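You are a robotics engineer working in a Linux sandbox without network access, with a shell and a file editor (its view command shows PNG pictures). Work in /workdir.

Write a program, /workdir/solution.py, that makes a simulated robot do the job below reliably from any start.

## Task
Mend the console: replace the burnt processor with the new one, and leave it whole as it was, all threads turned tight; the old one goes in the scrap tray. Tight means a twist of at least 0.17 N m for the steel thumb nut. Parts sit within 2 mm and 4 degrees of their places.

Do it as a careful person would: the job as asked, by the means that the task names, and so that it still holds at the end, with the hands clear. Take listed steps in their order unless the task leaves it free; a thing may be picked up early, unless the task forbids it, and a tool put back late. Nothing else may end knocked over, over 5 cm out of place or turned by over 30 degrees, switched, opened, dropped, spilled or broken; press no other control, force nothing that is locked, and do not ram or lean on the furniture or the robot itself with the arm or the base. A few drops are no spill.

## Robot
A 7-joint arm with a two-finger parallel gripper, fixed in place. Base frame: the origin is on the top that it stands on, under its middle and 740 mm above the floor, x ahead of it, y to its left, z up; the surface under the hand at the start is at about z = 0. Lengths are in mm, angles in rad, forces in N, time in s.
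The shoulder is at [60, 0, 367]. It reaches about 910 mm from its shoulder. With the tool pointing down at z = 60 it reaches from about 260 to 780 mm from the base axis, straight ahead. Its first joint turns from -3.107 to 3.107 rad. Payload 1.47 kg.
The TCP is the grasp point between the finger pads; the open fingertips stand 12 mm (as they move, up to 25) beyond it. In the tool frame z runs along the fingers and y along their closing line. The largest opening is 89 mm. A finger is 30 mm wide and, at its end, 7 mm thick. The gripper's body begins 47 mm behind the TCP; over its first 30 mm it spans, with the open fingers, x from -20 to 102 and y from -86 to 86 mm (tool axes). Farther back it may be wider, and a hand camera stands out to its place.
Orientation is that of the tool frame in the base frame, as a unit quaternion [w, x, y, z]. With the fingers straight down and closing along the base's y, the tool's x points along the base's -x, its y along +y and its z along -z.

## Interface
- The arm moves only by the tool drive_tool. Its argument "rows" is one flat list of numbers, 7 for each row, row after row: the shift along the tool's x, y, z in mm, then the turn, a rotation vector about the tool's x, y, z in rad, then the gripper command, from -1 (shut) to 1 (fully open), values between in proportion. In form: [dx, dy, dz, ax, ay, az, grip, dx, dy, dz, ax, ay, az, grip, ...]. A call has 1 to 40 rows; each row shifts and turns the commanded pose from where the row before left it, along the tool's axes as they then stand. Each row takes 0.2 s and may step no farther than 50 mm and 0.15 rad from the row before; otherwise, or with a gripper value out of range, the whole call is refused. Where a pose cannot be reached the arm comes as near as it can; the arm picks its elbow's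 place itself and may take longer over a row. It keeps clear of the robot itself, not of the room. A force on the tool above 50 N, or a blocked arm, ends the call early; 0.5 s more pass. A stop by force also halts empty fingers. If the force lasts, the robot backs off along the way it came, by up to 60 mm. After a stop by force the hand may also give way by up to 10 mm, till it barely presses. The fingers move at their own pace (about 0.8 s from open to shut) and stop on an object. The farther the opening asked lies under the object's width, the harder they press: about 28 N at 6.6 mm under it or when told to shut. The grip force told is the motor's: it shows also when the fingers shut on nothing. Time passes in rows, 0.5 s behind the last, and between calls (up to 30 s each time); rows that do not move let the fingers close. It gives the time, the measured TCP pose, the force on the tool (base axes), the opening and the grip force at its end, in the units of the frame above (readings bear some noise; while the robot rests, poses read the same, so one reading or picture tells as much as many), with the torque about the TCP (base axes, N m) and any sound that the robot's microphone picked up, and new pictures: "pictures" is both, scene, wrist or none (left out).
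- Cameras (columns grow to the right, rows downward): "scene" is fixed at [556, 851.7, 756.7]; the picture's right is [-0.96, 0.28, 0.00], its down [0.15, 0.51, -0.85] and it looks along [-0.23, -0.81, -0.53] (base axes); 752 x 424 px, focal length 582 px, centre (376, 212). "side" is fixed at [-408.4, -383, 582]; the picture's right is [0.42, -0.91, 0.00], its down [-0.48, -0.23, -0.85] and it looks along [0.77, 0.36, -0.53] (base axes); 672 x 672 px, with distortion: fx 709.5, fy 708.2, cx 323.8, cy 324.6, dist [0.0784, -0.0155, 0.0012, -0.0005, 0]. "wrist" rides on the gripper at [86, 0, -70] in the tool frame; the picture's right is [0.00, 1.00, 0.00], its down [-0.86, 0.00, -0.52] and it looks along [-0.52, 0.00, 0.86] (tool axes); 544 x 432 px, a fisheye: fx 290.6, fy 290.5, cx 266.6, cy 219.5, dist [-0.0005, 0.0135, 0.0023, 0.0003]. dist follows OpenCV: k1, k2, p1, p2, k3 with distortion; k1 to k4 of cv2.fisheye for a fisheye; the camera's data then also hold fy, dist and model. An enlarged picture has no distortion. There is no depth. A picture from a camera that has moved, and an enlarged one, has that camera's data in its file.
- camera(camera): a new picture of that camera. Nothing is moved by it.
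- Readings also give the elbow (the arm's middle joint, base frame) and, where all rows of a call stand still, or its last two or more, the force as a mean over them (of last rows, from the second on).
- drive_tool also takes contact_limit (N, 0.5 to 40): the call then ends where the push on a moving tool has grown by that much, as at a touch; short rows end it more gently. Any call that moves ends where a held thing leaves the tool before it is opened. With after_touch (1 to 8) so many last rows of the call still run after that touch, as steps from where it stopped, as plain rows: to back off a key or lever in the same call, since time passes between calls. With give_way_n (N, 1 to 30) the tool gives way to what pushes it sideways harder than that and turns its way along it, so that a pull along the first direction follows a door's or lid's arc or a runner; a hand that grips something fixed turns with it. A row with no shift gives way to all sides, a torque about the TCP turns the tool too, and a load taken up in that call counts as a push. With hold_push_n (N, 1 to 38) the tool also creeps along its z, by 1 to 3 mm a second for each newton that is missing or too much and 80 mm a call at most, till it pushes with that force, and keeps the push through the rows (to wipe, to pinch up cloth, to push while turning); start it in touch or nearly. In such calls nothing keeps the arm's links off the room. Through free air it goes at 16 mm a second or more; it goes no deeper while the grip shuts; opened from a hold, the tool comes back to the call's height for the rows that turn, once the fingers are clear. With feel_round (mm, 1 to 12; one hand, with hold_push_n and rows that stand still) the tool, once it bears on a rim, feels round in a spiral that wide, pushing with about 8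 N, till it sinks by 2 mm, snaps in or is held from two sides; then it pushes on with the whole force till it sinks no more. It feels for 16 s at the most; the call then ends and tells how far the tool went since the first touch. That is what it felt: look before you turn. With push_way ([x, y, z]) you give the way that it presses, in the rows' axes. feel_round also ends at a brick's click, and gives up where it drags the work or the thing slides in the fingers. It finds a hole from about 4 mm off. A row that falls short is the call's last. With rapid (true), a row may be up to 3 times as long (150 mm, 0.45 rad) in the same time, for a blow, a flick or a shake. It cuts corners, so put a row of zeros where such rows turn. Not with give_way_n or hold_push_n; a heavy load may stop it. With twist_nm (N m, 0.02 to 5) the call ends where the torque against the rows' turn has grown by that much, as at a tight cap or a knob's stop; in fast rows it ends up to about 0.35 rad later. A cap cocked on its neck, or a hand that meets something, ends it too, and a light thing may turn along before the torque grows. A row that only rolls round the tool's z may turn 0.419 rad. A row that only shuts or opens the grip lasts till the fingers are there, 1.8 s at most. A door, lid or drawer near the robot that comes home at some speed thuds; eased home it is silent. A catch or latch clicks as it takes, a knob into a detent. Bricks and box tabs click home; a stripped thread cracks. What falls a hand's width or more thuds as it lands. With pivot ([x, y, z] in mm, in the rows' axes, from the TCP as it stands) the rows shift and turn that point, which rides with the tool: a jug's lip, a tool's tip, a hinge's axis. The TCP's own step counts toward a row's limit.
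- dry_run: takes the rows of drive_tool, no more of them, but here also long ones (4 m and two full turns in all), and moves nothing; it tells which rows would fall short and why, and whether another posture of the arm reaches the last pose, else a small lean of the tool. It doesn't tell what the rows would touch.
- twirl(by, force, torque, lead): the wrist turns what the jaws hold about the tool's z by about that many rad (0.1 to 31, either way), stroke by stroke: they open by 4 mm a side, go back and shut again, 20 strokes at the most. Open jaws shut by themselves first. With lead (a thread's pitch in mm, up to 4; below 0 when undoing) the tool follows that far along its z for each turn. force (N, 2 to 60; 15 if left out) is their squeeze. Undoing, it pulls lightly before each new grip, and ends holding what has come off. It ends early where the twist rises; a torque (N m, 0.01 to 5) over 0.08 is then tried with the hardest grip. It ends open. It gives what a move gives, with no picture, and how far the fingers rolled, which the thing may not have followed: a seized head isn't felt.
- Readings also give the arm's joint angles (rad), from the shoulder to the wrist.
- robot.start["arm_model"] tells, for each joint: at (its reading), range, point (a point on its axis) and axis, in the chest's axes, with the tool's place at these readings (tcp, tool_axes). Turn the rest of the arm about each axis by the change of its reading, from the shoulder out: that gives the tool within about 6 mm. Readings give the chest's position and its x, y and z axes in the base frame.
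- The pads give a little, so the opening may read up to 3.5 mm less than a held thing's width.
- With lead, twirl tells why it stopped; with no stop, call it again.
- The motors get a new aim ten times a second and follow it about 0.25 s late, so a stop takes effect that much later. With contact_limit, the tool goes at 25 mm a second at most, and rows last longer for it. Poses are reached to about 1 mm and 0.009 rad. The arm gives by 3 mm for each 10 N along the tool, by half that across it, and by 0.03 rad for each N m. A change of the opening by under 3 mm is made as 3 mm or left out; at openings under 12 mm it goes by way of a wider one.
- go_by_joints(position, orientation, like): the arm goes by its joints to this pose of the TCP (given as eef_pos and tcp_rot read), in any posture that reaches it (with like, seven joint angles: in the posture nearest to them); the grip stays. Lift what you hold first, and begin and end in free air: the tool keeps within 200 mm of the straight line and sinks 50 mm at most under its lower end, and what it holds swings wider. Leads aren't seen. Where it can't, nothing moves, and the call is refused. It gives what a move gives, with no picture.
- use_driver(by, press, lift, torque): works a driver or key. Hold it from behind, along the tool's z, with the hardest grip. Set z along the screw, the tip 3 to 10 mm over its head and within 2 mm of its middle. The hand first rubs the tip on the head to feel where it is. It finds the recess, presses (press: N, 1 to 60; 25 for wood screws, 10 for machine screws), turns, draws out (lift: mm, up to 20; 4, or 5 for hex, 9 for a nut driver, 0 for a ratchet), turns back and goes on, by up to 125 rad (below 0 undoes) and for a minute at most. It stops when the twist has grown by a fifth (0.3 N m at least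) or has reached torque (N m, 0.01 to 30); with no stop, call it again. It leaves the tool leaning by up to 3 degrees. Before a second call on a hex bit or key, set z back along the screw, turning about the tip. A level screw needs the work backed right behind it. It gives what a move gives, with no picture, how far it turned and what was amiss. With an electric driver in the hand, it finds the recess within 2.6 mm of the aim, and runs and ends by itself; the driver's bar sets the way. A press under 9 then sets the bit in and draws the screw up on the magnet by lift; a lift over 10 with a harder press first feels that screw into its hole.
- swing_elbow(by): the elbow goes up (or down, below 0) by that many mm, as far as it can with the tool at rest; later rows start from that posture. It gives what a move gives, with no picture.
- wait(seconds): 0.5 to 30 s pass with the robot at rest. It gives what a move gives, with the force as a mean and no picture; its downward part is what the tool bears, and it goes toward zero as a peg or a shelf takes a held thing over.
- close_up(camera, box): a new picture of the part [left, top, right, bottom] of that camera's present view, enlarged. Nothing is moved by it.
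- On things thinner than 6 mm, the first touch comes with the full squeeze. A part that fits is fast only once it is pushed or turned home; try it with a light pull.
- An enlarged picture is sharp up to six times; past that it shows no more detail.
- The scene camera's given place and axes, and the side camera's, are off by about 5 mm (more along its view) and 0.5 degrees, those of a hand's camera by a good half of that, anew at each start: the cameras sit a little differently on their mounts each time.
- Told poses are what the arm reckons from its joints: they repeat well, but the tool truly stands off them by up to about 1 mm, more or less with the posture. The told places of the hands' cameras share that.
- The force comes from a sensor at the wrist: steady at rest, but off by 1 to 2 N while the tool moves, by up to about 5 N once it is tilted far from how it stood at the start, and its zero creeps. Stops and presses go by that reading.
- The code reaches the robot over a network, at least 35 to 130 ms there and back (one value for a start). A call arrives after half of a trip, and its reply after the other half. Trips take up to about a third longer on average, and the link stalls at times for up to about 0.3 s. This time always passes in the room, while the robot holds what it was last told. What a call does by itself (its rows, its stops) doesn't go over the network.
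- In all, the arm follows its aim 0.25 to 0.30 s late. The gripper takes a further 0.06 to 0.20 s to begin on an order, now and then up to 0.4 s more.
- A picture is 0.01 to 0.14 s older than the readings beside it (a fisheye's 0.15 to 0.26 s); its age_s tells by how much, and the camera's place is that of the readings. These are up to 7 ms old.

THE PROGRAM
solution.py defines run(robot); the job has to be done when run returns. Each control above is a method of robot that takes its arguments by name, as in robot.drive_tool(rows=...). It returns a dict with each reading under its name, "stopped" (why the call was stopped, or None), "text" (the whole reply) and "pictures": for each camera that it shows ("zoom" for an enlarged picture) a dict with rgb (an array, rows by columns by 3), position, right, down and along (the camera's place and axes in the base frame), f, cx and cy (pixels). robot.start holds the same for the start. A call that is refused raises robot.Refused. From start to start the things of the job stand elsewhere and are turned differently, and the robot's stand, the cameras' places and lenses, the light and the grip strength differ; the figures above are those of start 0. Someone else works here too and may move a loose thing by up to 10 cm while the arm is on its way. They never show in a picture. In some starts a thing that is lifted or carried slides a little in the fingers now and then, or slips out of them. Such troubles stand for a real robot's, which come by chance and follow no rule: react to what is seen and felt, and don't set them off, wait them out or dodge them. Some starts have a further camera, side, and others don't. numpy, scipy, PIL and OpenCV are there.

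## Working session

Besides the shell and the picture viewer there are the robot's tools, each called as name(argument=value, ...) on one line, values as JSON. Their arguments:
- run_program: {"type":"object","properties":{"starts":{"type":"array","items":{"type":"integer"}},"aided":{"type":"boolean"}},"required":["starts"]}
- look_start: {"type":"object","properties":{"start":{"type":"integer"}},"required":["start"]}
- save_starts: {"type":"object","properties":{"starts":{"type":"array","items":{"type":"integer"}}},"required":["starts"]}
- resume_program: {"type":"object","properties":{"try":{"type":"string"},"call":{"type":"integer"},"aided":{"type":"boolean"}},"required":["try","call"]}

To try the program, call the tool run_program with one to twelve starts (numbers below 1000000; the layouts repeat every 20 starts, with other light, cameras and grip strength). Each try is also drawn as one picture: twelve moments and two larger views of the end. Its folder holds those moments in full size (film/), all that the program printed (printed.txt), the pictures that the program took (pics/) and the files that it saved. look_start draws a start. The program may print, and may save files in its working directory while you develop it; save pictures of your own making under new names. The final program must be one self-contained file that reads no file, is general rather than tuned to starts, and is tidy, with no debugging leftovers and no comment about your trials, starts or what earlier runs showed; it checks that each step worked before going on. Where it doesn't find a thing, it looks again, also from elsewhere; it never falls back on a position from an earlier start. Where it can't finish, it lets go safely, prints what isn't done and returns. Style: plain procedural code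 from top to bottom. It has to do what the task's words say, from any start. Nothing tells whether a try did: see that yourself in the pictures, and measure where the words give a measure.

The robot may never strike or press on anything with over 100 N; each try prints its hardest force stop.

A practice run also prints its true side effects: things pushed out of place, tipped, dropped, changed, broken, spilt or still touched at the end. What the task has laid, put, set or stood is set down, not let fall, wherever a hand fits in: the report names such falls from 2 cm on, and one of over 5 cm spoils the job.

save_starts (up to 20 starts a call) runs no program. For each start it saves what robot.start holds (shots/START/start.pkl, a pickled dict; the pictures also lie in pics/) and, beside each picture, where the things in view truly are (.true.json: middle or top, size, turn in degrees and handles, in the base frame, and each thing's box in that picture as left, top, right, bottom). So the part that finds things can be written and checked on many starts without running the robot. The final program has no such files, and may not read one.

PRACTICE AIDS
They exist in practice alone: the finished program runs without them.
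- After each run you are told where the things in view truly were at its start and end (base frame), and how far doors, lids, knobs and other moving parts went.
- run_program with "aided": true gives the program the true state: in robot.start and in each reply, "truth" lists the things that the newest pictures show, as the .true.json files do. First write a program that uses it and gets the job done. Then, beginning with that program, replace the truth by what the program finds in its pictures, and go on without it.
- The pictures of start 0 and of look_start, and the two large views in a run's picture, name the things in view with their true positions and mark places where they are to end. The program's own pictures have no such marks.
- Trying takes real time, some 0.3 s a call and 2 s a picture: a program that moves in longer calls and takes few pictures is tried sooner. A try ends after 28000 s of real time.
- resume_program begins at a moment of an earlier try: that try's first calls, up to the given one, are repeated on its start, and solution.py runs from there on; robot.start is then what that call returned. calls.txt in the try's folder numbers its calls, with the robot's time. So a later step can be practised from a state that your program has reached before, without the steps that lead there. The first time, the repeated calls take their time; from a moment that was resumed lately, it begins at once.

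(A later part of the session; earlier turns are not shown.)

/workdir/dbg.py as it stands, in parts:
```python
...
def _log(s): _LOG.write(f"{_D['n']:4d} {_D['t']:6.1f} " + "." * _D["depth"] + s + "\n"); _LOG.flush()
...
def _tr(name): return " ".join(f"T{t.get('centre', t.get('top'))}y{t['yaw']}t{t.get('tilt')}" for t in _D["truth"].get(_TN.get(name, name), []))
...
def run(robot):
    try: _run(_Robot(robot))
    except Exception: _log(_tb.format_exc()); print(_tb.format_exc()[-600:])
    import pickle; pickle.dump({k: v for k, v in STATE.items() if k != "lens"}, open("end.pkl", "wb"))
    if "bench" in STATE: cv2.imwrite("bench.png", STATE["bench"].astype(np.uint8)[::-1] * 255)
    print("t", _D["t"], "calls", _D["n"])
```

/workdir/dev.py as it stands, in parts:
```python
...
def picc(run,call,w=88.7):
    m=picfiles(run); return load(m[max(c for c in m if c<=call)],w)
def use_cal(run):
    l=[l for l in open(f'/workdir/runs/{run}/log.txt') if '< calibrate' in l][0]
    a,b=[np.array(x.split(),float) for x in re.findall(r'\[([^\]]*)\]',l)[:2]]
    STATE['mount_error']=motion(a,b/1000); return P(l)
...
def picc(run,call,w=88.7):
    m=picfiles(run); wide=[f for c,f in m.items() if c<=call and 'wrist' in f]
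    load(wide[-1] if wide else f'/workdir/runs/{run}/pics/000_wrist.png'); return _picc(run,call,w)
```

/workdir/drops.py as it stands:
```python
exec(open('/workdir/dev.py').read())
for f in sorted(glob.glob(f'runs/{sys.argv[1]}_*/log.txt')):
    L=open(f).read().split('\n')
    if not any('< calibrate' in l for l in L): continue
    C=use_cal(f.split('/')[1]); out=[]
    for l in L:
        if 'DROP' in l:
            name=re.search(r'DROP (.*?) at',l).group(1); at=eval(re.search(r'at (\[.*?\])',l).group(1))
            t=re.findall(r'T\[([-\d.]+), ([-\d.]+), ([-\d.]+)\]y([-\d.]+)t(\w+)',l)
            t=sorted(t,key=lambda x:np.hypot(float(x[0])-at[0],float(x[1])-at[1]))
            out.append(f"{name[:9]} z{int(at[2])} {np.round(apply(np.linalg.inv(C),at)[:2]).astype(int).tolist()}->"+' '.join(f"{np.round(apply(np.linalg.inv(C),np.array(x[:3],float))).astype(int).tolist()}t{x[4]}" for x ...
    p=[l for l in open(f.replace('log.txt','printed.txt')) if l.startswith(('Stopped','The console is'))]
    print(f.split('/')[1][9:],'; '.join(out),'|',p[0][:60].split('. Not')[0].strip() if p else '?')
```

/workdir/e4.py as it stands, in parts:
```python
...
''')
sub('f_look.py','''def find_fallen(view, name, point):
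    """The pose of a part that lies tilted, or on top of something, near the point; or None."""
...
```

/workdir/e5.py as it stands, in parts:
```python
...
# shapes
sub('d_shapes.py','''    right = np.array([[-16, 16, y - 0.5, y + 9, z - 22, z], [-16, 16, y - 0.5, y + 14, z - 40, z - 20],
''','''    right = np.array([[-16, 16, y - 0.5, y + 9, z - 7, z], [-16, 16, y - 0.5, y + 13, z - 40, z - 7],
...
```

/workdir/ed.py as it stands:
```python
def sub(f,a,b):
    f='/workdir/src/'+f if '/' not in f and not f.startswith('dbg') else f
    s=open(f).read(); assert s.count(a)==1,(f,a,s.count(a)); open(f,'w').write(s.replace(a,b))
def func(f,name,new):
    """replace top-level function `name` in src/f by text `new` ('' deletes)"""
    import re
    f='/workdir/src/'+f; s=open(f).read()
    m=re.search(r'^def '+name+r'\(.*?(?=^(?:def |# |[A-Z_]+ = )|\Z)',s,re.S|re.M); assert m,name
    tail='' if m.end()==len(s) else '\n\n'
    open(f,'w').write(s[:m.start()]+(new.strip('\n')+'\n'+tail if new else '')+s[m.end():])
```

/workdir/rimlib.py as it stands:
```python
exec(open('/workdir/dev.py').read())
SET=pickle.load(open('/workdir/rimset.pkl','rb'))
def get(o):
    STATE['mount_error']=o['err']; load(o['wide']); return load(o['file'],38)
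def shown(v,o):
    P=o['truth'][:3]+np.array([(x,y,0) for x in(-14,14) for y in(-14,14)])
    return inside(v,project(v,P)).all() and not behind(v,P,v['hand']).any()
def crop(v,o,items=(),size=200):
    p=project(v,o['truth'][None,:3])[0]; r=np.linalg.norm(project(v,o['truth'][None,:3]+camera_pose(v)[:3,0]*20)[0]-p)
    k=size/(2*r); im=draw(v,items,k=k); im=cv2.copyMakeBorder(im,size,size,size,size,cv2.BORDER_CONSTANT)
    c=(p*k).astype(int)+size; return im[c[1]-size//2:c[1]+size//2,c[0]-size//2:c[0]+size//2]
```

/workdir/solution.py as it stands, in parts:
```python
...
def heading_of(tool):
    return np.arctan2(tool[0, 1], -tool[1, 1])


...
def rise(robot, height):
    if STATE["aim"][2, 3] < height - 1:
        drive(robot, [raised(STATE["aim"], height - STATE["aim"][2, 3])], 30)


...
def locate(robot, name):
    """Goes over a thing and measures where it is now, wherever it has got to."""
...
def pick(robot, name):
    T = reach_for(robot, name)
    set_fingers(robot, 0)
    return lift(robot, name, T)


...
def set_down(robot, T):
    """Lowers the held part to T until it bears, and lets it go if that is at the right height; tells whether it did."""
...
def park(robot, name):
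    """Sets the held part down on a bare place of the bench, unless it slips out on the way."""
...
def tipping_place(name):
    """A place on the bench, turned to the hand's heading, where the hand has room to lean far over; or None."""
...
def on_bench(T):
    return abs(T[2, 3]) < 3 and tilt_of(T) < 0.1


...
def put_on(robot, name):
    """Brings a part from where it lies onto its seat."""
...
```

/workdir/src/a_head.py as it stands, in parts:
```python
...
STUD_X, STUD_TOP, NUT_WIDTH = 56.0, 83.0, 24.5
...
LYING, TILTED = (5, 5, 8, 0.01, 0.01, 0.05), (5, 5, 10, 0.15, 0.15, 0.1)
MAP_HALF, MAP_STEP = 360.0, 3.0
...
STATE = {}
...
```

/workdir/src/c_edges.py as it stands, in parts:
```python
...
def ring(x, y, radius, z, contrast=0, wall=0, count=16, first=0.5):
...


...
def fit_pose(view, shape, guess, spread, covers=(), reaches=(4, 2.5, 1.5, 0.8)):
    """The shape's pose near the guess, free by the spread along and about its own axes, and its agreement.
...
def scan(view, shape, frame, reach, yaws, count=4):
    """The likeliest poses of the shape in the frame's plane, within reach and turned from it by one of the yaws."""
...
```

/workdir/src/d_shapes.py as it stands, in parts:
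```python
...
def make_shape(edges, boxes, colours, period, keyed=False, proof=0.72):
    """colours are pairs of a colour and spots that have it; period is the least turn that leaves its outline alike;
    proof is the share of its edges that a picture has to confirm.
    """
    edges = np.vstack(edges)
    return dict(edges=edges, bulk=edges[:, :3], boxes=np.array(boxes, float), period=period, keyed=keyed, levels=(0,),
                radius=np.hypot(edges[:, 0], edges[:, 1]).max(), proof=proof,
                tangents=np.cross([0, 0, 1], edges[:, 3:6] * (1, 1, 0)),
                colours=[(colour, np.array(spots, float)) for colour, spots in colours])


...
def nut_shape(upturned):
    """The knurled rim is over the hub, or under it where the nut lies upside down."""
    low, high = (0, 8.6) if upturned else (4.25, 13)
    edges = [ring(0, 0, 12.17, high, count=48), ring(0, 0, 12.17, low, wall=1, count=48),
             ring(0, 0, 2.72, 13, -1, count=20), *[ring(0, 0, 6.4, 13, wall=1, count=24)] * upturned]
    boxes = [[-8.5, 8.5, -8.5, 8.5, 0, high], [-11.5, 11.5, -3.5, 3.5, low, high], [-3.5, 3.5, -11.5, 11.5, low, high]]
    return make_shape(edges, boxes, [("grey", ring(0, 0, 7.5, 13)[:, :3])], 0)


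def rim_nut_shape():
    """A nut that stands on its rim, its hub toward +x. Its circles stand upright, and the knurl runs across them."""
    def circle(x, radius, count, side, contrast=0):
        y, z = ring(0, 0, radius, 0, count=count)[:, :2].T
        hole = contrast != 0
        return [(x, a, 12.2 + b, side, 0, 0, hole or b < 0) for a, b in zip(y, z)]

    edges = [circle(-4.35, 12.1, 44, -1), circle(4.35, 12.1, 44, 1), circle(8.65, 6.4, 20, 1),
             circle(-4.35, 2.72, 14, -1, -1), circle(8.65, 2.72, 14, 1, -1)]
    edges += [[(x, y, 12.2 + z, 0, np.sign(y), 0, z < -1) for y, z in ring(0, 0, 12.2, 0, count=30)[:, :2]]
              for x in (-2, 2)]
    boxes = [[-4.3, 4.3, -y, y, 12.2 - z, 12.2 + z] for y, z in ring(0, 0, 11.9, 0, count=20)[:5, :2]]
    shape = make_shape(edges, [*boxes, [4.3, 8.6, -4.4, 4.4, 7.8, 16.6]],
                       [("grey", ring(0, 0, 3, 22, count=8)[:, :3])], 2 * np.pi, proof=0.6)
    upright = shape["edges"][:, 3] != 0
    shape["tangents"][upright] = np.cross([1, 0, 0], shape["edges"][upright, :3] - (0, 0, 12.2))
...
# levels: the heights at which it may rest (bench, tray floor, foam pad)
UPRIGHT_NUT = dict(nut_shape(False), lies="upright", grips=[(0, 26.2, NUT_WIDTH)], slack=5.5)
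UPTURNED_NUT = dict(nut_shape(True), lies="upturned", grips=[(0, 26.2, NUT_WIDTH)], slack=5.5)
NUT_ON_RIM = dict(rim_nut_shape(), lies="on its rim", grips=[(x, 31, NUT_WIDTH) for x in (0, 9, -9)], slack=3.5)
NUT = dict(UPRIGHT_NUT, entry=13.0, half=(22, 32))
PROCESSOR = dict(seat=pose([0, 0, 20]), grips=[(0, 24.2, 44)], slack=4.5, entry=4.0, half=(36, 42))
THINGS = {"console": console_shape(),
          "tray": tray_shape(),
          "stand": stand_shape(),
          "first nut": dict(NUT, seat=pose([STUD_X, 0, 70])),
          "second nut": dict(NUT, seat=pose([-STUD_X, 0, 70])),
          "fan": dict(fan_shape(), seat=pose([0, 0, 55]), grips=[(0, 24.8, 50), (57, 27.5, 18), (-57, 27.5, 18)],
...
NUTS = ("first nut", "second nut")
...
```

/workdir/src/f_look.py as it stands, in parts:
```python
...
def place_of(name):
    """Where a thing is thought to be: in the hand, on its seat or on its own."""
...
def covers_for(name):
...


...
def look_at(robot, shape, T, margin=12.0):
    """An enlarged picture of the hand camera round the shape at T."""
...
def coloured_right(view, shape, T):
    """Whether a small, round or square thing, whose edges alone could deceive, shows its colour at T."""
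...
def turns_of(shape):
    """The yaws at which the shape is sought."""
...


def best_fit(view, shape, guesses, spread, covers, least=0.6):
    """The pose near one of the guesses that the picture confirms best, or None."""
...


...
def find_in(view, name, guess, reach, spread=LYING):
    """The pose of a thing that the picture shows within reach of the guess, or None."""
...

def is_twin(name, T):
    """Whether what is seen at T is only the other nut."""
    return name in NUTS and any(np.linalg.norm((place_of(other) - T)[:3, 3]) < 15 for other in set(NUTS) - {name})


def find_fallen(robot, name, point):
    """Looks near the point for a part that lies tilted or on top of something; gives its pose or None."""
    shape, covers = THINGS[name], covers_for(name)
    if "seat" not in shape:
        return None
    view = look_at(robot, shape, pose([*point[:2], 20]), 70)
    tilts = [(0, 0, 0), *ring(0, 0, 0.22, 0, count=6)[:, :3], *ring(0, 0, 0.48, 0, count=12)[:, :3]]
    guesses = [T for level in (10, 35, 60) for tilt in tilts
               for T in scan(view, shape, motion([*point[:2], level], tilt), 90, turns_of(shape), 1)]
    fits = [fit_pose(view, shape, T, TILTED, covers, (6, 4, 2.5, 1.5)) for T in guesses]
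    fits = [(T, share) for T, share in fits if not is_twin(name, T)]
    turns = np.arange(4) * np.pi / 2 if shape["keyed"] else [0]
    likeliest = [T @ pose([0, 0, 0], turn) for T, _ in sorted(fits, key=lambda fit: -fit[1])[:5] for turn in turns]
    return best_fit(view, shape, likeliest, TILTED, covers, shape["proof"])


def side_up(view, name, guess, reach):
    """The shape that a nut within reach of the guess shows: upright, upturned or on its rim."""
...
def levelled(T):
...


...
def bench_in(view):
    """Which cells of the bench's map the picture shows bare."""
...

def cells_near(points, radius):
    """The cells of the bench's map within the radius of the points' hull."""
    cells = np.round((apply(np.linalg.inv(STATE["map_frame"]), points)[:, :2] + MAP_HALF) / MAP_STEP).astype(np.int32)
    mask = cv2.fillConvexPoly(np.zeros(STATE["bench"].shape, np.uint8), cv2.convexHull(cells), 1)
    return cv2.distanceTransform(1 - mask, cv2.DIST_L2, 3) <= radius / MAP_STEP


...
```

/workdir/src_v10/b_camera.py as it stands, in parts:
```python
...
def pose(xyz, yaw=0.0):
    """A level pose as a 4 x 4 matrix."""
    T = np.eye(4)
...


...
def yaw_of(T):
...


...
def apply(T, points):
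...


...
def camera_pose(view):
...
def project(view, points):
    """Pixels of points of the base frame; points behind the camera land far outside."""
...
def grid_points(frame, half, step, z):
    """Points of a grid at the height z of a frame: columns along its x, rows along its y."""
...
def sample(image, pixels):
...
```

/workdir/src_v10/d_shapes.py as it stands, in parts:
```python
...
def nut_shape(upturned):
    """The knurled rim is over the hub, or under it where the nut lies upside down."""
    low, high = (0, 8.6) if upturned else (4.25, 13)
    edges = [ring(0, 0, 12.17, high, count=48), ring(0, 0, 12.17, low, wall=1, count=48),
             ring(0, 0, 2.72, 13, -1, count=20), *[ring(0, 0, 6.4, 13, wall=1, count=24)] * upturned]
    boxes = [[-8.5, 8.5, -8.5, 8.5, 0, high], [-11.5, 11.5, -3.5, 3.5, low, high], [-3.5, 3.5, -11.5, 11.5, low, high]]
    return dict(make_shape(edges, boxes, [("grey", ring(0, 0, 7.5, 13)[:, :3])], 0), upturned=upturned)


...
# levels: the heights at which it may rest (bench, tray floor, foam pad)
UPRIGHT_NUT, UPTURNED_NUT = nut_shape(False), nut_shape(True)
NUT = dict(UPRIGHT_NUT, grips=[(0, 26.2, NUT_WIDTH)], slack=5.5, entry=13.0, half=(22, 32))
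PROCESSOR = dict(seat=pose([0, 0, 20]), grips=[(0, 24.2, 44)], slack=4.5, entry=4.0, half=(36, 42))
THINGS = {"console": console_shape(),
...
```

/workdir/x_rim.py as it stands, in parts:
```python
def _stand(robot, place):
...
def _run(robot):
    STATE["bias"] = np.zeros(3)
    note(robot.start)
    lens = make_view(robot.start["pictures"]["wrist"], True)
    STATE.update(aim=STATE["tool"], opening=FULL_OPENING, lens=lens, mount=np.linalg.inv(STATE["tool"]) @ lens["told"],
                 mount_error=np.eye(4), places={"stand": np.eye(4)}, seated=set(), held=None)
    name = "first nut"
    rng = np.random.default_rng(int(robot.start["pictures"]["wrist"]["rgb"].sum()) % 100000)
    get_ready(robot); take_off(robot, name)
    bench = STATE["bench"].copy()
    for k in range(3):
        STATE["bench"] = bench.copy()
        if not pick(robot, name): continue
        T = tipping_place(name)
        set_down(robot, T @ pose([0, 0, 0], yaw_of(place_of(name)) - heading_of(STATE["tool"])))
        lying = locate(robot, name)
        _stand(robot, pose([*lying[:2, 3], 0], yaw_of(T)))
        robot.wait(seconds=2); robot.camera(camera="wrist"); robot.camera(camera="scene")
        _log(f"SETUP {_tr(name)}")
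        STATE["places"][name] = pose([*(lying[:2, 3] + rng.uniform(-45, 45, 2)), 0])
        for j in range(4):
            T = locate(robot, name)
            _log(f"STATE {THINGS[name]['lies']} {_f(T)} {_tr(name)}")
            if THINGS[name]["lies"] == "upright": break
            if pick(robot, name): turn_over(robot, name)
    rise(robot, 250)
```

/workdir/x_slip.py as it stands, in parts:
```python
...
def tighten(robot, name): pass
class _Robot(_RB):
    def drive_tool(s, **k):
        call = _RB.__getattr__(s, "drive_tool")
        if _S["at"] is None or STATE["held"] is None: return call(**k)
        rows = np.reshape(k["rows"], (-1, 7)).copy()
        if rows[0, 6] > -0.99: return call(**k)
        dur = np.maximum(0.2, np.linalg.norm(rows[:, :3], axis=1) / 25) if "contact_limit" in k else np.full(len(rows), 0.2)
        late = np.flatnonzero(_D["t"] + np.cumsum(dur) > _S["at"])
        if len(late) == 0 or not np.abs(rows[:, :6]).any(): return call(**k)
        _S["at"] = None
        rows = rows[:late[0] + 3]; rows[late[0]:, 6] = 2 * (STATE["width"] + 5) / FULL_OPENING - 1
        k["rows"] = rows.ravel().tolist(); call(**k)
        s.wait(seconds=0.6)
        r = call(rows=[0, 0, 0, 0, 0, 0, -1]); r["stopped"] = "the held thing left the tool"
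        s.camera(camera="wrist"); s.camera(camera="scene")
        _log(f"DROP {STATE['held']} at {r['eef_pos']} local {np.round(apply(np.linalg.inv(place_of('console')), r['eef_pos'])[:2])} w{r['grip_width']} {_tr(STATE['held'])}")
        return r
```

```bash
cd /workdir && cp src_v10/d_shapes.py src_v10/f_look.py src/ && python3 - <<'EOF'
import sys; sys.path.insert(0,'/workdir')
from ed import *
sub('d_shapes.py','''                radius=np.hypot(edges[:, 0], edges[:, 1]).max(),
''','''                radius=np.hypot(edges[:, 0], edges[:, 1]).max(), tangents=np.cross([0, 0, 1], edges[:, 3:6] * (1, 1, 0)),
''')
sub('d_shapes.py','''    return dict(make_shape(edges, boxes, [("grey", ring(0, 0, 7.5, 13)[:, :3])], 0), upturned=upturned)
''','''    return make_shape(edges, boxes, [("grey", ring(0, 0, 7.5, 13)[:, :3])], 0)


def rim_nut_shape(knurled):
    """A nut that stands on its rim, its hub toward +x. The knurl helps to find it, but would mislead a close fit."""
    def circle(x, radius, count, hole=False):
        return [(x, y, 12.2 + z, np.sign(x), 0, 0, hole or z < 0) for y, z in ring(0, 0, radius, 0, count=count)[:, :2]]

    edges = [circle(-4.35, 12.1, 44), circle(4.35, 12.1, 44), circle(8.65, 6.4, 20),
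             circle(-4.35, 2.72, 14, True), circle(8.65, 2.72, 14, True)]
    if knurled:
        teeth = ring(0, 0, 12.2, 0, count=30)[:, :2]
        edges += [[(x, y, 12.2 + z, 0, np.sign(y), 0, z < -1) for y, z in teeth] for x in (-2, 2)]
    boxes = [[-4.3, 4.3, -y, y, 12.2 - z, 12.2 + z] for y, z in ring(0, 0, 11.9, 0, count=20)[:5, :2]]
    hub, top = [4.3, 8.6, -4.4, 4.4, 7.8, 16.6], ring(0, 0, 3, 22, count=8)[:, :3]
    shape = make_shape(edges, [*boxes, hub], [("grey", top)], 2 * np.pi)
    return dict(shape, tangents=np.cross([1, 0, 0], shape["edges"][:, :3] - (0, 0, 12.2)))
''')
sub('d_shapes.py','''UPRIGHT_NUT, UPTURNED_NUT = nut_shape(False), nut_shape(True)
NUT = dict(UPRIGHT_NUT, grips=[(0, 26.2, NUT_WIDTH)], slack=5.5, entry=13.0, half=(22, 32))
''','''UPRIGHT_NUT = dict(nut_shape(False), lies="upright", grips=[(0, 26.2, NUT_WIDTH)], slack=5.5)
UPTURNED_NUT = dict(UPRIGHT_NUT, **nut_shape(True), lies="upturned")
NUT_ON_RIM = dict(rim_nut_shape(False), lies="on its rim", grips=[(x, 31, NUT_WIDTH) for x in (0, 9, -9)], slack=3.5)
NUT = dict(UPRIGHT_NUT, entry=13.0, half=(22, 32))
''')
sub('f_look.py','''def find_fallen(robot, name, point):''','''def is_twin(name, T):
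    """Whether what is seen at T is only the other nut."""
    return name in NUTS and any(np.linalg.norm((place_of(other) - T)[:3, 3]) < 15 for other in set(NUTS) - {name})


def find_fallen(robot, name, point):''')
sub('f_look.py','''    turns = np.arange(4) * np.pi / 2 if shape["keyed"] else [0]
''','''    fits = [(T, share) for T, share in fits if not is_twin(name, T)]
    turns = np.arange(4) * np.pi / 2 if shape["keyed"] else [0]
''')
func('f_look.py','sight','''def shows_knurl(view, T):
    """Whether a nut on its rim at T is seen at a slant, and shows the same stripes near both of its faces."""
    eye = apply(np.linalg.inv(T), camera_pose(view)[:3, 3])
    angles = np.arctan2(eye[1], eye[2] - 12.2) + np.linspace(-0.9, 0.9, 72)
    tracks = [[(x, 12.2 * np.sin(angle), 12.2 + 12.2 * np.cos(angle)) for angle in angles] for x in (-2.5, 2.5)]
    light = np.log(sample(view["rgb"], project(view, apply(T, tracks))).mean(2) + 10)
    stripes = light - cv2.GaussianBlur(light, (25, 1), 4)
    return abs(eye[0]) > 0.15 * np.linalg.norm(eye) and stripes.std() > 0.04 and np.corrcoef(stripes)[0, 1] > 0.75


def find_on_rim(view, name, guess, reach):
    """The pose of a nut that stands on its rim on the bench within reach of the guess, or None."""
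    likely = scan(view, rim_nut_shape(True), pose([*guess[:2, 3], 0]), reach, turns_of(NUT_ON_RIM), 2)
    shifts = [(0, 0), *product((-3, 3), (-2, 2))]
    guesses = [T @ pose([x, y, 0], turn) for T, (x, y), turn in product(likely, shifts, (0, np.pi))]
    T = best_fit(view, NUT_ON_RIM, guesses, (5, 5, 0.5, 0.01, 0.01, 0.15), covers_for(name), 0.58)
    return levelled(T) if T is not None and shows_knurl(view, T) else None


def sight(robot, name, guess, reach, spread=LYING):
    """Looks from where the hand is for a thing within reach of the guess; gives its pose or None."""
    view = look_at(robot, THINGS[name], guess, reach)
    if name in NUTS:
        THINGS[name].update(side_up(view, name, guess, reach))
    T = find_in(view, name, guess, reach, spread)
    if T is None and name in NUTS:
        T = find_on_rim(view, name, guess, reach)
        THINGS[name].update({} if T is None else NUT_ON_RIM)
    return T
''')
func('f_look.py','spot_in','''def likely_places(view, name, centre):
    """Yields the places at which a wide picture may show a thing, each with how far it may be off."""
    shape = UPRIGHT_NUT if name in NUTS else THINGS[name]
    for level in (0,) if name in ("console", "tray") else (3, 18):
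        for guess in scan(view, shape, pose([*centre[:2], level], yaw_of(place_of("console"))), 330, turns_of(shape)):
            if coloured_right(view, shape, guess) and fit_pose(view, shape, guess, LYING)[1] >= 0.35:
                yield guess, 12
    if name in NUTS:
        yield from ((pose([*lump[:2], 0]), 22) for lump in lumps_in(view))


def spot_in(robot, view, name, centre):
    """Seeks a thing in a wide picture and checks each likely place in an enlarged one; gives its pose or None."""
    for guess, reach in likely_places(view, name, centre):
        T = sight(robot, name, guess, reach)
        if T is not None and not is_twin(name, T):
            return T
    return None
''')
sub('f_look.py','''def cells_near(points, radius):''','''def lumps_in(view, count=3):
    """The points of the bench at which the picture shows most of a lone thing of a nut's size."""
    taken = (~bench_in(view)).astype(np.float32)
    lone = cv2.GaussianBlur(taken, (0, 0), 9 / MAP_STEP) - cv2.GaussianBlur(taken, (0, 0), 22 / MAP_STEP)
    lone[~STATE["low"]] = 0
    points, eye = grid_points(STATE["map_frame"], (MAP_HALF, MAP_HALF), MAP_STEP, 0), camera_pose(view)[:3, 3]
    lumps = []
    for _ in range(count):
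        _, top, _, (col, row) = cv2.minMaxLoc(lone)
        if top > 0.33:
            lumps.append(points[row, col] + (eye - points[row, col]) * NUT_WIDTH / 2 / eye[2])
        cv2.circle(lone, (col, row), 10, 0, -1)
    return lumps


def cells_near(points, radius):''')
EOF
awk 'length>120{print FILENAME": "FNR}' src/*.py
cat > t_r9.py <<'EOF'
exec(open('/workdir/rimlib.py').read())
STATE.update(places={},held=None,seated=set()); name='first nut'; res=[]
for o in [o for o in SET if 'zoom' in o['file']]:
    v=get(o); K=camera_pose(v); c=K[:3,3]-K[:3,2]*(K[2,3]-12)/K[2,2]
    g=pose([*o['truth'][:2]+(5,-4),0]) if o['pos'] else pose([*c[:2],0])
    THINGS[name].update(side_up(v,name,g,22)); F=find_in(v,name,g,22)
    T=find_on_rim(v,name,g,22)
    res.append((o['pos'],F is not None,None if T is None else bool(np.linalg.norm(apply(T,[2.1,0,12])[:2]-o['truth'][:2])<3)))
import collections; print(collections.Counter(res))
use_cal('042_start65'); v=picc('042_start65',416,38); print(find_on_rim(v,name,pose([527,-279,0]),22))
EOF
timeout 570 python3 t_r9.py
```

```text
src/d_shapes.py: 23
Counter({(False, False, None): 215, (True, False, True): 98, (True, False, None): 17})
None
```

```bash
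cd /workdir && python3 - <<'EOF'
import sys; sys.path.insert(0,'/workdir')
from ed import *
sub('d_shapes.py','''                radius=np.hypot(edges[:, 0], edges[:, 1]).max(), tangents=np.cross([0, 0, 1], edges[:, 3:6] * (1, 1, 0)),
''','''                radius=np.hypot(edges[:, 0], edges[:, 1]).max(),
                tangents=np.cross([0, 0, 1], edges[:, 3:6] * (1, 1, 0)),
''')
s=open('x_slip.py').read(); r=open('x_rim.py').read()
head=r[:r.index('    bench = STATE["bench"].copy()')]
slip=s[s.index('class _Robot'):]
open('x_nd.py','w').write('''
_lf, _RB = lift, _Robot
_S = dict(at=None, drop=False)
def lift(robot, name, T):
    _S["at"] = _D["t"] + 1.1 + _S["rng"].uniform(1, 8.5) if _S["drop"] else None
    _S["drop"] = False
    return _lf(robot, name, T)
'''+slip+head+'''    _S["rng"] = rng
    bench = STATE["bench"].copy()
    if pick(robot, name):
        T = tipping_place(name)
        set_down(robot, T @ pose([0, 0, 0], yaw_of(place_of(name)) - heading_of(STATE["tool"])))
        lying = locate(robot, name)
        _stand(robot, pose([*lying[:2, 3], 0], yaw_of(T)))
        robot.wait(seconds=2); robot.camera(camera="wrist"); robot.camera(camera="scene")
        _log(f"SETUP {_tr(name)}")
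        STATE["places"][name] = pose([*(lying[:2, 3] + rng.uniform(-45, 45, 2)), 0])
    for k in range(3):
        STATE["bench"] = bench.copy()
        _S["drop"] = k > 0
        put_on(robot, name); _log("PUT ON")
        if k == 2: break
        _S["drop"] = True
        for _ in range(6):
            if pick(robot, name): park(robot, name)
            if name not in STATE["seated"] and on_bench(locate(robot, name)): break
        _log("TAKEN OFF")
    rise(robot, 250); print("The console is all done")
''')
d=open('dbg.py').read()
d=d.replace('print(_tb.format_exc()[-600:])','print("Stopped:", _tb.format_exc().strip().split(": ")[-1][-120:])')
open('dbg.py','w').write(d)
EOF
awk 'length>120{print FILENAME": "FNR}' src/*.py; python3 build.py debug x_nd.py; python3 -c "
import runpy; runpy.run_path('solution.py')" && rm -f log.txt
```

```text
1747 lines
```

run_program(starts=[224,155,1081,1013,1086,1087,1072,62,63,65,70,77], aided=true)

```text
start 224: the program ran to its end; ended at 697 s after 471 calls; force stops 0; side effects: none; picture: runs/043_start224/film.png
truly, at the start (base frame, mm): new processor middle [663.0, 369.0, 15.0], turned -135.0 degrees; heat sink middle [604.0, 146.0, 47.0], turned -135.0 degrees; cooling fan middle [604.0, 146.0, 62.0], turned -135.0 degrees; steel thumb nut middle [644.0, 185.0, 76.0], turned -135.0 degrees; steel thumb nut middle [564.0, 106.0, 76.0], turned -135.0 degrees; scrap tray top [460.0, 38.0, 4.0], turned 42.0 degrees
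truly, at the end (base frame, mm): new processor middle [663.0, 369.0, 15.0], turned -135.0 degrees; heat sink middle [602.0, 146.0, 48.0], turned -134.0 degrees; cooling fan middle [602.0, 146.0, 63.0], turned -134.0 degrees; steel thumb nut middle [641.0, 186.0, 81.0], turned 56.0 degrees; steel thumb nut middle [563.0, 106.0, 76.0], turned -134.0 degrees; scrap tray top [460.0, 38.0, 4.0], turned 42.0 degrees; open console middle [612.0, 136.0, 42.0], turned -134.0 degrees; leaflet middle [704.0, -106.0, 133.0], turned -134.0 degrees; scrap tray middle [460.0, 38.0, 11.0], turned -138.0 degrees; red plug middle [897.0, 377.0, 6.0], turned 45.0 degrees; red patch lead middle [832.0, 466.0, 3.0]; red plug middle [921.0, 401.0, 6.0], turned 45.0 degrees
The first nut is no longer in the fingers and has to be found again.
The first nut is no longer in the fingers and has to be found again.
The console is all done
t 696.8 calls 471

start 155: the program ran to its end; ended at 757 s after 529 calls; force stops 0; side effects: none; picture: runs/043_start155/film.png
truly, at the start (base frame, mm): new processor middle [663.0, 369.0, 15.0], turned -135.0 degrees; heat sink middle [604.0, 146.0, 47.0], turned -135.0 degrees; cooling fan middle [604.0, 146.0, 62.0], turned -135.0 degrees; steel thumb nut middle [644.0, 185.0, 76.0], turned -135.0 degrees; steel thumb nut middle [564.0, 106.0, 76.0], turned -135.0 degrees; scrap tray top [458.0, 11.0, 4.0], turned 61.0 degrees; scrap tray middle [458.0, 11.0, 11.0], turned -119.0 degrees; memory card middle [380.0, -141.0, 37.0], turned -135.0 degrees; video card middle [231.0, -106.0, 37.0], turned -135.0 degrees; open console middle [614.0, 136.0, 42.0], turned -135.0 degrees; sound card middle [348.0, -173.0, 37.0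], turned -135.0 degrees; processor card middle [316.0, -205.0, 37.0], turned -135.0 degrees
truly, at the end (base frame, mm): new processor middle [663.0, 369.0, 15.0], turned -135.0 degrees; heat sink middle [602.0, 146.0, 48.0], turned -134.0 degrees; cooling fan middle [602.0, 146.0, 63.0], turned -134.0 degrees; steel thumb nut middle [642.0, 186.0, 81.0], turned 56.0 degrees; steel thumb nut middle [563.0, 106.0, 76.0], turned -134.0 degrees; scrap tray top [458.0, 11.0, 4.0], turned 61.0 degrees; open console middle [613.0, 136.0, 42.0], turned -134.0 degrees; leaflet middle [812.0, 43.0, 133.0], turned -133.0 degrees; scrap tray middle [458.0, 11.0, 11.0], turned -119.0 degrees; red plug middle [897.0, 377.0, 6.0], turned 45.0 degrees; red patch lead middle [832.0, 466.0, 3.0]; red plug middle [921.0, 401.0, 6.0], turned 45.0 degrees
The first nut is no longer in the fingers and has to be found again.
The first nut is no longer in the fingers and has to be found again.
The first nut is no longer in the fingers and has to be found again.
The console is all done
t 757.1 calls 529

start 1081: the program ran to its end; ended at 717 s after 501 calls; force stops 0; side effects: none; picture: runs/043_start1081/film.png
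truly, at the start (base frame, mm): new processor middle [730.0, -208.0, 15.0], turned -180.0 degrees; heat sink middle [530.0, -324.0, 47.0], turned 180.0 degrees; cooling fan middle [530.0, -324.0, 62.0], turned -180.0 degrees; steel thumb nut middle [586.0, -324.0, 76.0], turned -180.0 degrees; steel thumb nut middle [474.0, -324.0, 76.0], turned -180.0 degrees; scrap tray top [315.0, -254.0, 4.0], turned 32.0 degrees; scrap tray middle [315.0, -254.0, 11.0], turned -148.0 degrees
truly, at the end (base frame, mm): new processor middle [730.0, -208.0, 15.0], turned -180.0 degrees; heat sink middle [530.0, -323.0, 48.0], turned -179.0 degrees; cooling fan middle [530.0, -323.0, 63.0], turned -179.0 degrees; steel thumb nut middle [571.0, -296.0, 28.0], turned 178.0 degrees; steel thumb nut middle [474.0, -324.0, 76.0], turned -180.0 degrees; scrap tray top [315.0, -254.0, 4.0], turned 32.0 degrees; open console middle [530.0, -337.0, 42.0], turned -180.0 degrees; leaflet middle [599.0, -573.0, 133.0], turned -180.0 degrees; scrap tray middle [315.0, -254.0, 11.0], turned -148.0 degrees; memory card middle [169.0, -368.0, 37.0], turned -180.0 degrees; red plug middle [901.0, -368.0, 6.0], turned 0.0 degrees
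The first nut is no longer in the fingers and has to be found again.
Stopped: the first nut was not found
t 717.0 calls 501

start 1013: the program ran to its end; ended at 998 s after 630 calls; force stops 0; side effects: none; picture: runs/043_start1013/film.png
truly, at the start (base frame, mm): new processor middle [380.0, 157.0, 15.0], turned -135.0 degrees; heat sink middle [321.0, -67.0, 47.0], turned -135.0 degrees; cooling fan middle [321.0, -67.0, 62.0], turned -135.0 degrees; steel thumb nut middle [361.0, -27.0, 76.0], turned -135.0 degrees; steel thumb nut middle [281.0, -106.0, 76.0], turned -135.0 degrees; scrap tray top [181.0, -285.0, 4.0], turned 18.0 degrees; scrap tray middle [181.0, -285.0, 11.0], turned -162.0 degrees; leaflet middle [506.0, -234.0, 133.0], turned -137.0 degrees; memory card middle [97.0, -353.0, 37.0], turned -135.0 degrees; open console middle [331.0, -76.0, 42.0], turned -135.0 degrees; sound card middle [65.0, -385.0, 37.0], turned -135.0 degrees; processor card middle [33.0, -417.0, 37.0], turned -135.0 degrees; video card middle [-52.0, -318.0, 37.0], turned -135.0 degrees
truly, at the end (base frame, mm): new processor middle [380.0, 159.0, 15.0], turned -135.0 degrees; heat sink middle [318.0, -66.0, 48.0], turned -133.0 degrees; cooling fan middle [318.0, -66.0, 63.0], turned -133.0 degrees; steel thumb nut middle [452.0, -16.0, 7.0], turned -156.0 degrees; steel thumb nut middle [280.0, -106.0, 76.0], turned -134.0 degrees; scrap tray top [181.0, -285.0, 4.0], turned 18.0 degrees; open console middle [328.0, -76.0, 42.0], turned -134.0 degrees; leaflet middle [506.0, -234.0, 133.0], turned -137.0 degrees; red plug middle [615.0, 165.0, 6.0], turned 45.0 degrees; red plug middle [639.0, 189.0, 6.0], turned 45.0 degrees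; red patch lead middle [549.0, 254.0, 3.0]; blue plug middle [664.0, 214.0, 6.0], turned 45.0 degrees; blue plug middle [688.0, 238.0, 6.0], turned 45.0 degrees; blue patch lead middle [598.0, 303.0, 3.0]; scrap tray middle [181.0, -285.0, 11.0], turned -162.0 degrees
The first nut is no longer in the fingers and has to be found again.
The first nut is no longer in the fingers and has to be found again.
The first nut is no longer in the fingers and has to be found again.
Stopped: the fingers could not get round the first nut
t 998.2 calls 630

start 1086: the program ran to its end; ended at 821 s after 548 calls; force stops 0; side effects: none; picture: runs/043_start1086/film.png
truly, at the start (base frame, mm): new processor middle [734.0, 440.0, 15.0], turned -135.0 degrees; heat sink middle [675.0, 216.0, 47.0], turned -135.0 degrees; cooling fan middle [675.0, 216.0, 62.0], turned -135.0 degrees; steel thumb nut middle [714.0, 256.0, 76.0], turned -135.0 degrees; steel thumb nut middle [635.0, 177.0, 76.0], turned -135.0 degrees; burnt processor middle [675.0, 216.0, 24.0], turned -135.0 degrees; scrap tray top [453.0, 108.0, 4.0], turned 49.0 degrees; scrap tray middle [453.0, 108.0, 11.0], turned -131.0 degrees
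truly, at the end (base frame, mm): new processor middle [734.0, 440.0, 15.0], turned -135.0 degrees; heat sink middle [674.0, 217.0, 48.0], turned -134.0 degrees; cooling fan middle [674.0, 217.0, 63.0], turned -134.0 degrees; steel thumb nut middle [713.0, 256.0, 81.0], turned 14.0 degrees; steel thumb nut middle [635.0, 177.0, 76.0], turned -135.0 degrees; burnt processor middle [674.0, 217.0, 25.0], turned -134.0 degrees; scrap tray top [453.0, 108.0, 4.0], turned 49.0 degrees; open console middle [684.0, 207.0, 42.0], turned -135.0 degrees; leaflet middle [773.0, 9.0, 133.0], turned -133.0 degrees; scrap tray middle [453.0, 108.0, 11.0], turned -131.0 degrees; red plug middle [968.0, 447.0, 6.0], turned 45.0 degrees; red patch lead middle [903.0, 537.0, 3.0]; red plug middle [992.0, 471.0, 6.0], turned 45.0 degrees
The first nut is no longer in the fingers and has to be found again.
The first nut is no longer in the fingers and has to be found again.
The console is all done
t 820.7 calls 548

start 1087: the program ran to its end; ended at 667 s after 457 calls; force stops 0; side effects: none; picture: runs/043_start1087/film.png
truly, at the start (base frame, mm): new processor middle [208.0, 630.0, 15.0], turned -90.0 degrees; heat sink middle [324.0, 430.0, 47.0], turned -90.0 degrees; cooling fan middle [324.0, 430.0, 62.0], turned -90.0 degrees; steel thumb nut middle [324.0, 486.0, 76.0], turned -90.0 degrees; steel thumb nut middle [324.0, 374.0, 76.0], turned -90.0 degrees; scrap tray top [297.0, 210.0, 4.0], turned 66.0 degrees; open console middle [338.0, 430.0, 42.0], turned -90.0 degrees; scrap tray middle [297.0, 210.0, 11.0], turned -114.0 degrees
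truly, at the end (base frame, mm): new processor middle [208.0, 630.0, 15.0], turned -90.0 degrees; heat sink middle [323.0, 429.0, 48.0], turned -89.0 degrees; cooling fan middle [323.0, 429.0, 63.0], turned -89.0 degrees; steel thumb nut middle [366.0, 462.0, 28.0], turned -63.0 degrees; steel thumb nut middle [323.0, 373.0, 76.0], turned -89.0 degrees; scrap tray top [297.0, 210.0, 4.0], turned 66.0 degrees; open console middle [337.0, 430.0, 42.0], turned -89.0 degrees; leaflet middle [535.0, 340.0, 133.0], turned -90.0 degrees; scrap tray middle [297.0, 210.0, 11.0], turned -114.0 degrees; memory card middle [368.0, 69.0, 37.0], turned -90.0 degrees; red plug middle [368.0, 801.0, 6.0], turned 90.0 degrees
The first nut is no longer in the fingers and has to be found again.
Stopped: the first nut was not found
t 666.8 calls 457

start 1072: the program ran to its end; ended at 722 s after 502 calls; force stops 0; side effects: none; picture: runs/043_start1072/film.png
truly, at the start (base frame, mm): new processor middle [730.0, -208.0, 15.0], turned -180.0 degrees; heat sink middle [530.0, -324.0, 47.0], turned 180.0 degrees; cooling fan middle [530.0, -324.0, 62.0], turned -180.0 degrees; steel thumb nut middle [586.0, -324.0, 76.0], turned -180.0 degrees; steel thumb nut middle [474.0, -324.0, 76.0], turned -180.0 degrees; scrap tray top [276.0, -365.0, 4.0], turned 8.0 degrees; open console middle [530.0, -338.0, 42.0], turned -180.0 degrees; scrap tray middle [276.0, -365.0, 11.0], turned -172.0 degrees; memory card middle [169.0, -368.0, 37.0], turned -180.0 degrees; video card middle [89.0, -238.0, 37.0], turned -180.0 degrees; leaflet middle [549.0, -555.0, 133.0], turned -177.0 degrees; sound card middle [124.0, -368.0, 37.0], turned -180.0 degrees
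truly, at the end (base frame, mm): new processor middle [730.0, -208.0, 15.0], turned -180.0 degrees; heat sink middle [529.0, -322.0, 48.0], turned -179.0 degrees; cooling fan middle [529.0, -322.0, 63.0], turned -179.0 degrees; steel thumb nut middle [585.0, -322.0, 81.0], turned -74.0 degrees; steel thumb nut middle [473.0, -323.0, 76.0], turned -179.0 degrees; scrap tray top [276.0, -365.0, 4.0], turned 8.0 degrees; open console middle [529.0, -337.0, 42.0], turned -179.0 degrees; leaflet middle [549.0, -555.0, 133.0], turned -177.0 degrees; scrap tray middle [276.0, -365.0, 11.0], turned -172.0 degrees; red plug middle [901.0, -368.0, 6.0], turned 0.0 degrees; red patch lead middle [918.0, -259.0, 3.0]; red plug middle [935.0, -368.0, 6.0], turned 0.0 degrees
The first nut is no longer in the fingers and has to be found again.
The first nut is no longer in the fingers and has to be found again.
The console is all done
t 721.8 calls 502

start 62: the program ran to its end; ended at 837 s after 576 calls; force stops 0; side effects: none; picture: runs/043_start62/film.png
truly, at the start (base frame, mm): new processor middle [208.0, 630.0, 15.0], turned -90.0 degrees; heat sink middle [324.0, 430.0, 47.0], turned -90.0 degrees; cooling fan middle [324.0, 430.0, 62.0], turned -90.0 degrees; steel thumb nut middle [324.0, 486.0, 76.0], turned -90.0 degrees; steel thumb nut middle [324.0, 374.0, 76.0], turned -90.0 degrees; scrap tray top [452.0, 194.0, 4.0], turned 92.0 degrees; open console middle [338.0, 430.0, 42.0], turned -90.0 degrees; scrap tray middle [452.0, 194.0, 11.0], turned -88.0 degrees; memory card middle [368.0, 69.0, 37.0], turned -90.0 degrees; leaflet middle [553.0, 476.0, 133.0], turned -95.0 degrees; video card middle [238.0, -11.0, 37.0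], turned -90.0 degrees; sound card middle [368.0, 24.0, 37.0], turned -90.0 degrees
truly, at the end (base frame, mm): new processor middle [208.0, 630.0, 15.0], turned -90.0 degrees; heat sink middle [322.0, 429.0, 48.0], turned -89.0 degrees; cooling fan middle [322.0, 429.0, 63.0], turned -89.0 degrees; steel thumb nut middle [321.0, 485.0, 81.0], turned -92.0 degrees; steel thumb nut middle [323.0, 373.0, 76.0], turned -89.0 degrees; scrap tray top [452.0, 194.0, 4.0], turned 92.0 degrees; open console middle [336.0, 430.0, 42.0], turned -89.0 degrees; leaflet middle [553.0, 476.0, 133.0], turned -95.0 degrees; red plug middle [368.0, 801.0, 6.0], turned 90.0 degrees; scrap tray middle [452.0, 194.0, 11.0], turned -88.0 degrees; red patch lead middle [258.0, 818.0, 3.0]; red plug middle [368.0, 835.0, 6.0], turned 90.0 degrees
The first nut is no longer in the fingers and has to be found again.
The first nut is no longer in the fingers and has to be found again.
The console is all done
t 836.8 calls 576

start 63: the program ran to its end; ended at 1067 s after 670 calls; force stops 0; side effects: cpu nut0 is still touched; picture: runs/043_start63/film.png
truly, at the start (base frame, mm): new processor middle [416.0, 122.0, 15.0], turned -135.0 degrees; heat sink middle [356.0, -102.0, 47.0], turned -135.0 degrees; cooling fan middle [356.0, -102.0, 62.0], turned -135.0 degrees; steel thumb nut middle [396.0, -62.0, 76.0], turned -135.0 degrees; steel thumb nut middle [317.0, -141.0, 76.0], turned -135.0 degrees; scrap tray top [226.0, -249.0, 4.0], turned 17.0 degrees; open console middle [366.0, -112.0, 42.0], turned -135.0 degrees; leaflet middle [522.0, -288.0, 133.0], turned -134.0 degrees; red plug middle [650.0, 129.0, 6.0], turned 45.0 degrees;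 red patch lead middle [585.0, 219.0, 3.0]; red plug middle [674.0, 153.0, 6.0], turned 45.0 degrees; scrap tray middle [226.0, -249.0, 11.0], turned -163.0 degrees
truly, at the end (base frame, mm): new processor middle [416.0, 122.0, 15.0], turned -135.0 degrees; heat sink middle [354.0, -101.0, 48.0], turned -133.0 degrees; cooling fan middle [353.0, -101.0, 63.0], turned -133.0 degrees; steel thumb nut middle [437.0, 182.0, 119.0], turned -100.0 degrees; steel thumb nut middle [315.0, -142.0, 76.0], turned -133.0 degrees; scrap tray top [226.0, -249.0, 4.0], turned 17.0 degrees; red patch lead middle [585.0, 219.0, 3.0]; red plug middle [650.0, 129.0, 6.0], turned 45.0 degrees; blue patch lead middle [634.0, 268.0, 3.0]; red plug middle [674.0, 153.0, 6.0], turned 45.0 degrees; blue plug middle [699.0, 179.0, 6.0], turned 45.0 degrees; blue plug middle [723.0, 203.0, 6.0], turned 45.0 degrees; open console middle [363.0, -110.0, 42.0], turned -133.0 degrees; yellow plug middle [668.0, 400.0, 6.0], turned -45.0 degrees; yellow plug middle [644.0, 424.0, 6.0], turned -45.0 degrees
The first nut is no longer in the fingers and has to be found again.
The first nut is no longer in the fingers and has to be found again.
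Stopped: there was no free place for the first nut
t 1066.7 calls 670

start 65: the program ran to its end; ended at 847 s after 555 calls; force stops 0; side effects: none; picture: runs/043_start65/film.png
truly, at the start (base frame, mm): new processor middle [380.0, 86.0, 15.0], turned -135.0 degrees; heat sink middle [321.0, -137.0, 47.0], turned -135.0 degrees; cooling fan middle [321.0, -137.0, 62.0], turned -135.0 degrees; steel thumb nut middle [361.0, -98.0, 76.0], turned -135.0 degrees; steel thumb nut middle [281.0, -177.0, 76.0], turned -135.0 degrees; scrap tray top [137.0, -253.0, 4.0], turned 41.0 degrees; red patch lead middle [549.0, 183.0, 3.0]; red plug middle [614.0, 94.0, 6.0], turned 45.0 degrees; blue patch lead middle [598.0, 233.0, 3.0]; red plug middle [639.0, 118.0, 6.0], turned 45.0 degrees; open console middle [331.0, -147.0, 42.0], turned -135.0 degrees; blue plug middle [664.0, 143.0, 6.0], turned 45.0 degrees
truly, at the end (base frame, mm): new processor middle [380.0, 86.0, 15.0], turned -135.0 degrees; heat sink middle [319.0, -136.0, 48.0], turned -133.0 degrees; cooling fan middle [318.0, -136.0, 63.0], turned -133.0 degrees; steel thumb nut middle [358.0, -96.0, 81.0], turned 38.0 degrees; steel thumb nut middle [280.0, -177.0, 76.0], turned -134.0 degrees; scrap tray top [137.0, -253.0, 4.0], turned 41.0 degrees; open console middle [329.0, -146.0, 42.0], turned -134.0 degrees; leaflet middle [508.0, -277.0, 133.0], turned -129.0 degrees; scrap tray middle [137.0, -253.0, 11.0], turned -139.0 degrees; red plug middle [614.0, 94.0, 6.0], turned 45.0 degrees; red patch lead middle [549.0, 183.0, 3.0]; red plug middle [639.0, 118.0, 6.0], turned 45.0 degrees
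The first nut is no longer in the fingers and has to be found again.
The first nut is no longer in the fingers and has to be found again.
The console is all done
t 847.2 calls 555

start 70: the program ran to its end; ended at 902 s after 630 calls; force stops 0; side effects: none; picture: runs/043_start70/film.png
truly, at the start (base frame, mm): new processor middle [730.0, -208.0, 15.0], turned -180.0 degrees; heat sink middle [530.0, -324.0, 47.0], turned 180.0 degrees; cooling fan middle [530.0, -324.0, 62.0], turned -180.0 degrees; steel thumb nut middle [586.0, -324.0, 76.0], turned -180.0 degrees; steel thumb nut middle [474.0, -324.0, 76.0], turned -180.0 degrees; scrap tray top [313.0, -285.0, 4.0], turned 13.0 degrees; memory card middle [169.0, -368.0, 37.0], turned -180.0 degrees; sound card middle [124.0, -368.0, 37.0], turned -180.0 degrees; processor card middle [79.0, -368.0, 37.0], turned -180.0 degrees; video card middle [89.0, -238.0, 37.0], turned -180.0 degrees; scrap tray middle [313.0, -285.0, 11.0], turned -167.0 degrees; leaflet middle [-110.0, -577.0, 133.0], turned 180.0 degrees
truly, at the end (base frame, mm): new processor middle [730.0, -208.0, 15.0], turned -180.0 degrees; heat sink middle [526.0, -318.0, 48.0], turned -176.0 degrees; cooling fan middle [526.0, -318.0, 63.0], turned -176.0 degrees; steel thumb nut middle [582.0, -316.0, 81.0], turned 5.0 degrees; steel thumb nut middle [470.0, -322.0, 76.0], turned -177.0 degrees; scrap tray top [313.0, -285.0, 4.0], turned 13.0 degrees; open console middle [527.0, -333.0, 42.0], turned -177.0 degrees; leaflet middle [543.0, -546.0, 133.0], turned 178.0 degrees; scrap tray middle [313.0, -285.0, 11.0], turned -167.0 degrees; red plug middle [901.0, -368.0, 6.0], turned 0.0 degrees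; red patch lead middle [918.0, -259.0, 3.0]; red plug middle [935.0, -368.0, 6.0], turned 0.0 degrees
The first nut is no longer in the fingers and has to be found again.
The console is all done
t 901.5 calls 630

start 77: the program ran to its end; ended at 700 s after 451 calls; force stops 0; side effects: none; picture: runs/043_start77/film.png
truly, at the start (base frame, mm): new processor middle [451.0, 157.0, 15.0], turned -135.0 degrees; heat sink middle [392.0, -67.0, 47.0], turned -135.0 degrees; cooling fan middle [392.0, -67.0, 62.0], turned -135.0 degrees; steel thumb nut middle [431.0, -27.0, 76.0], turned -135.0 degrees; steel thumb nut middle [352.0, -106.0, 76.0], turned -135.0 degrees; scrap tray top [197.0, -147.0, 4.0], turned 51.0 degrees; leaflet middle [538.0, -264.0, 133.0], turned -138.0 degrees; open console middle [402.0, -76.0, 42.0], turned -135.0 degrees; scrap tray middle [197.0, -147.0, 11.0], turned -129.0 degrees; memory card middle [167.0, -353.0, 37.0], turned -135.0 degrees; sound card middle [136.0, -385.0, 37.0], turned -135.0 degrees
truly, at the end (base frame, mm): new processor middle [451.0, 157.0, 15.0], turned -135.0 degrees; heat sink middle [391.0, -67.0, 48.0], turned -134.0 degrees; cooling fan middle [391.0, -67.0, 63.0], turned -134.0 degrees; steel thumb nut middle [390.0, 9.0, 25.0], turned 44.0 degrees; steel thumb nut middle [351.0, -106.0, 76.0], turned -134.0 degrees; scrap tray top [197.0, -147.0, 4.0], turned 51.0 degrees; open console middle [400.0, -76.0, 42.0], turned -134.0 degrees; scrap tray middle [197.0, -147.0, 11.0], turned -129.0 degrees; leaflet middle [538.0, -264.0, 133.0], turned -138.0 degrees; red plug middle [685.0, 165.0, 6.0], turned 45.0 degrees; red patch lead middle [620.0, 254.0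, 3.0]; red plug middle [709.0, 189.0, 6.0], turned 45.0 degrees; memory card middle [167.0, -353.0, 37.0], turned -135.0 degrees; blue plug middle [735.0, 214.0, 6.0], turned 45.0 degrees; blue patch lead middle [669.0, 303.0, 3.0]
The first nut is no longer in the fingers and has to be found again.
Stopped: the fingers could not get round the first nut
t 700.2 calls 451
```

```bash
cd /workdir && cp final_v10.py solution.py; cp -r src src_v11; python3 drops.py 043 | sed 's/first nut //g'; for s in 224 155 1081 1013 1086 1087 1072 62 63 65 70 77; do f=runs/043_start$s/log.txt; a=$(grep SETUP $f | head -1 | awk '{print $2}'); b=$(grep "PUT ON" $f | head -1| awk '{print $2}'); echo -n "$s: $(grep SETUP $f | grep -o 't[0-9]* ' | head -1) $a-$b; "; done
```

```text
1013 z139 [119, 18]->[163,34,119]t0; z90 [161, 35]->[141,-8,7]t0; z138 [140, -8]->[129,-55,7]t180 | Stopped: the fingers could not get round the first nut
1072 z135 [119, 127]->[104,94,7]t0 | The console is all done
1081 z138 [55, 3]->[41,29,28]t90 | Stopped: the was not found
1086 z124 [55, -1]->[55,0,81]t0; z140 [40, 130]->[32,92,7]t180 | The console is all done
1087 z140 [55, 2]->[32,-41,28]t91 | Stopped: the was not found
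155 z135 [1, 130]->[15,94,7]t0; z125 [54, 1]->[55,2,81]t0 | The console is all done
224 z126 [54, 2]->[55,2,81]t0; z128 [54, 3]->[54,2,81]t0 | The console is all done
62 z138 [168, -1]->[165,-76,12]t90; z140 [167, 0]->[167,1,7]t0 | The console is all done
63 z60 [112, 233]->[113,235,7]t0; z139 [56, 1]->[73,7,23]t180 | Stopped: there was no free place for the first nut
65 z141 [55, 2]->[57,1,81]t0; z130 [55, 3]->[57,3,81]t0 | The console is all done
70 z141 [127, 121]->[-43,171,7]t0 | The console is all done
77 z126 [55, 4]->[53,55,25]t29 | Stopped: the fingers could not get round the first nut
224: t90  346.9-493.9; 155: t90  340.2-450.4; 1081: t90  337.3-465.4; 1013: t90  342.8-541.3; 1086: t90  337.6-466.4; 1087: t90  329.8-450.4; 1072: t90  342.6-455.0; 62: t90  326.4-430.8; 63: t90  365.6-561.9; 65: t90  373.8-648.0; 70: t90  353.0-499.9; 77: t90  338.2-465.4; 
```

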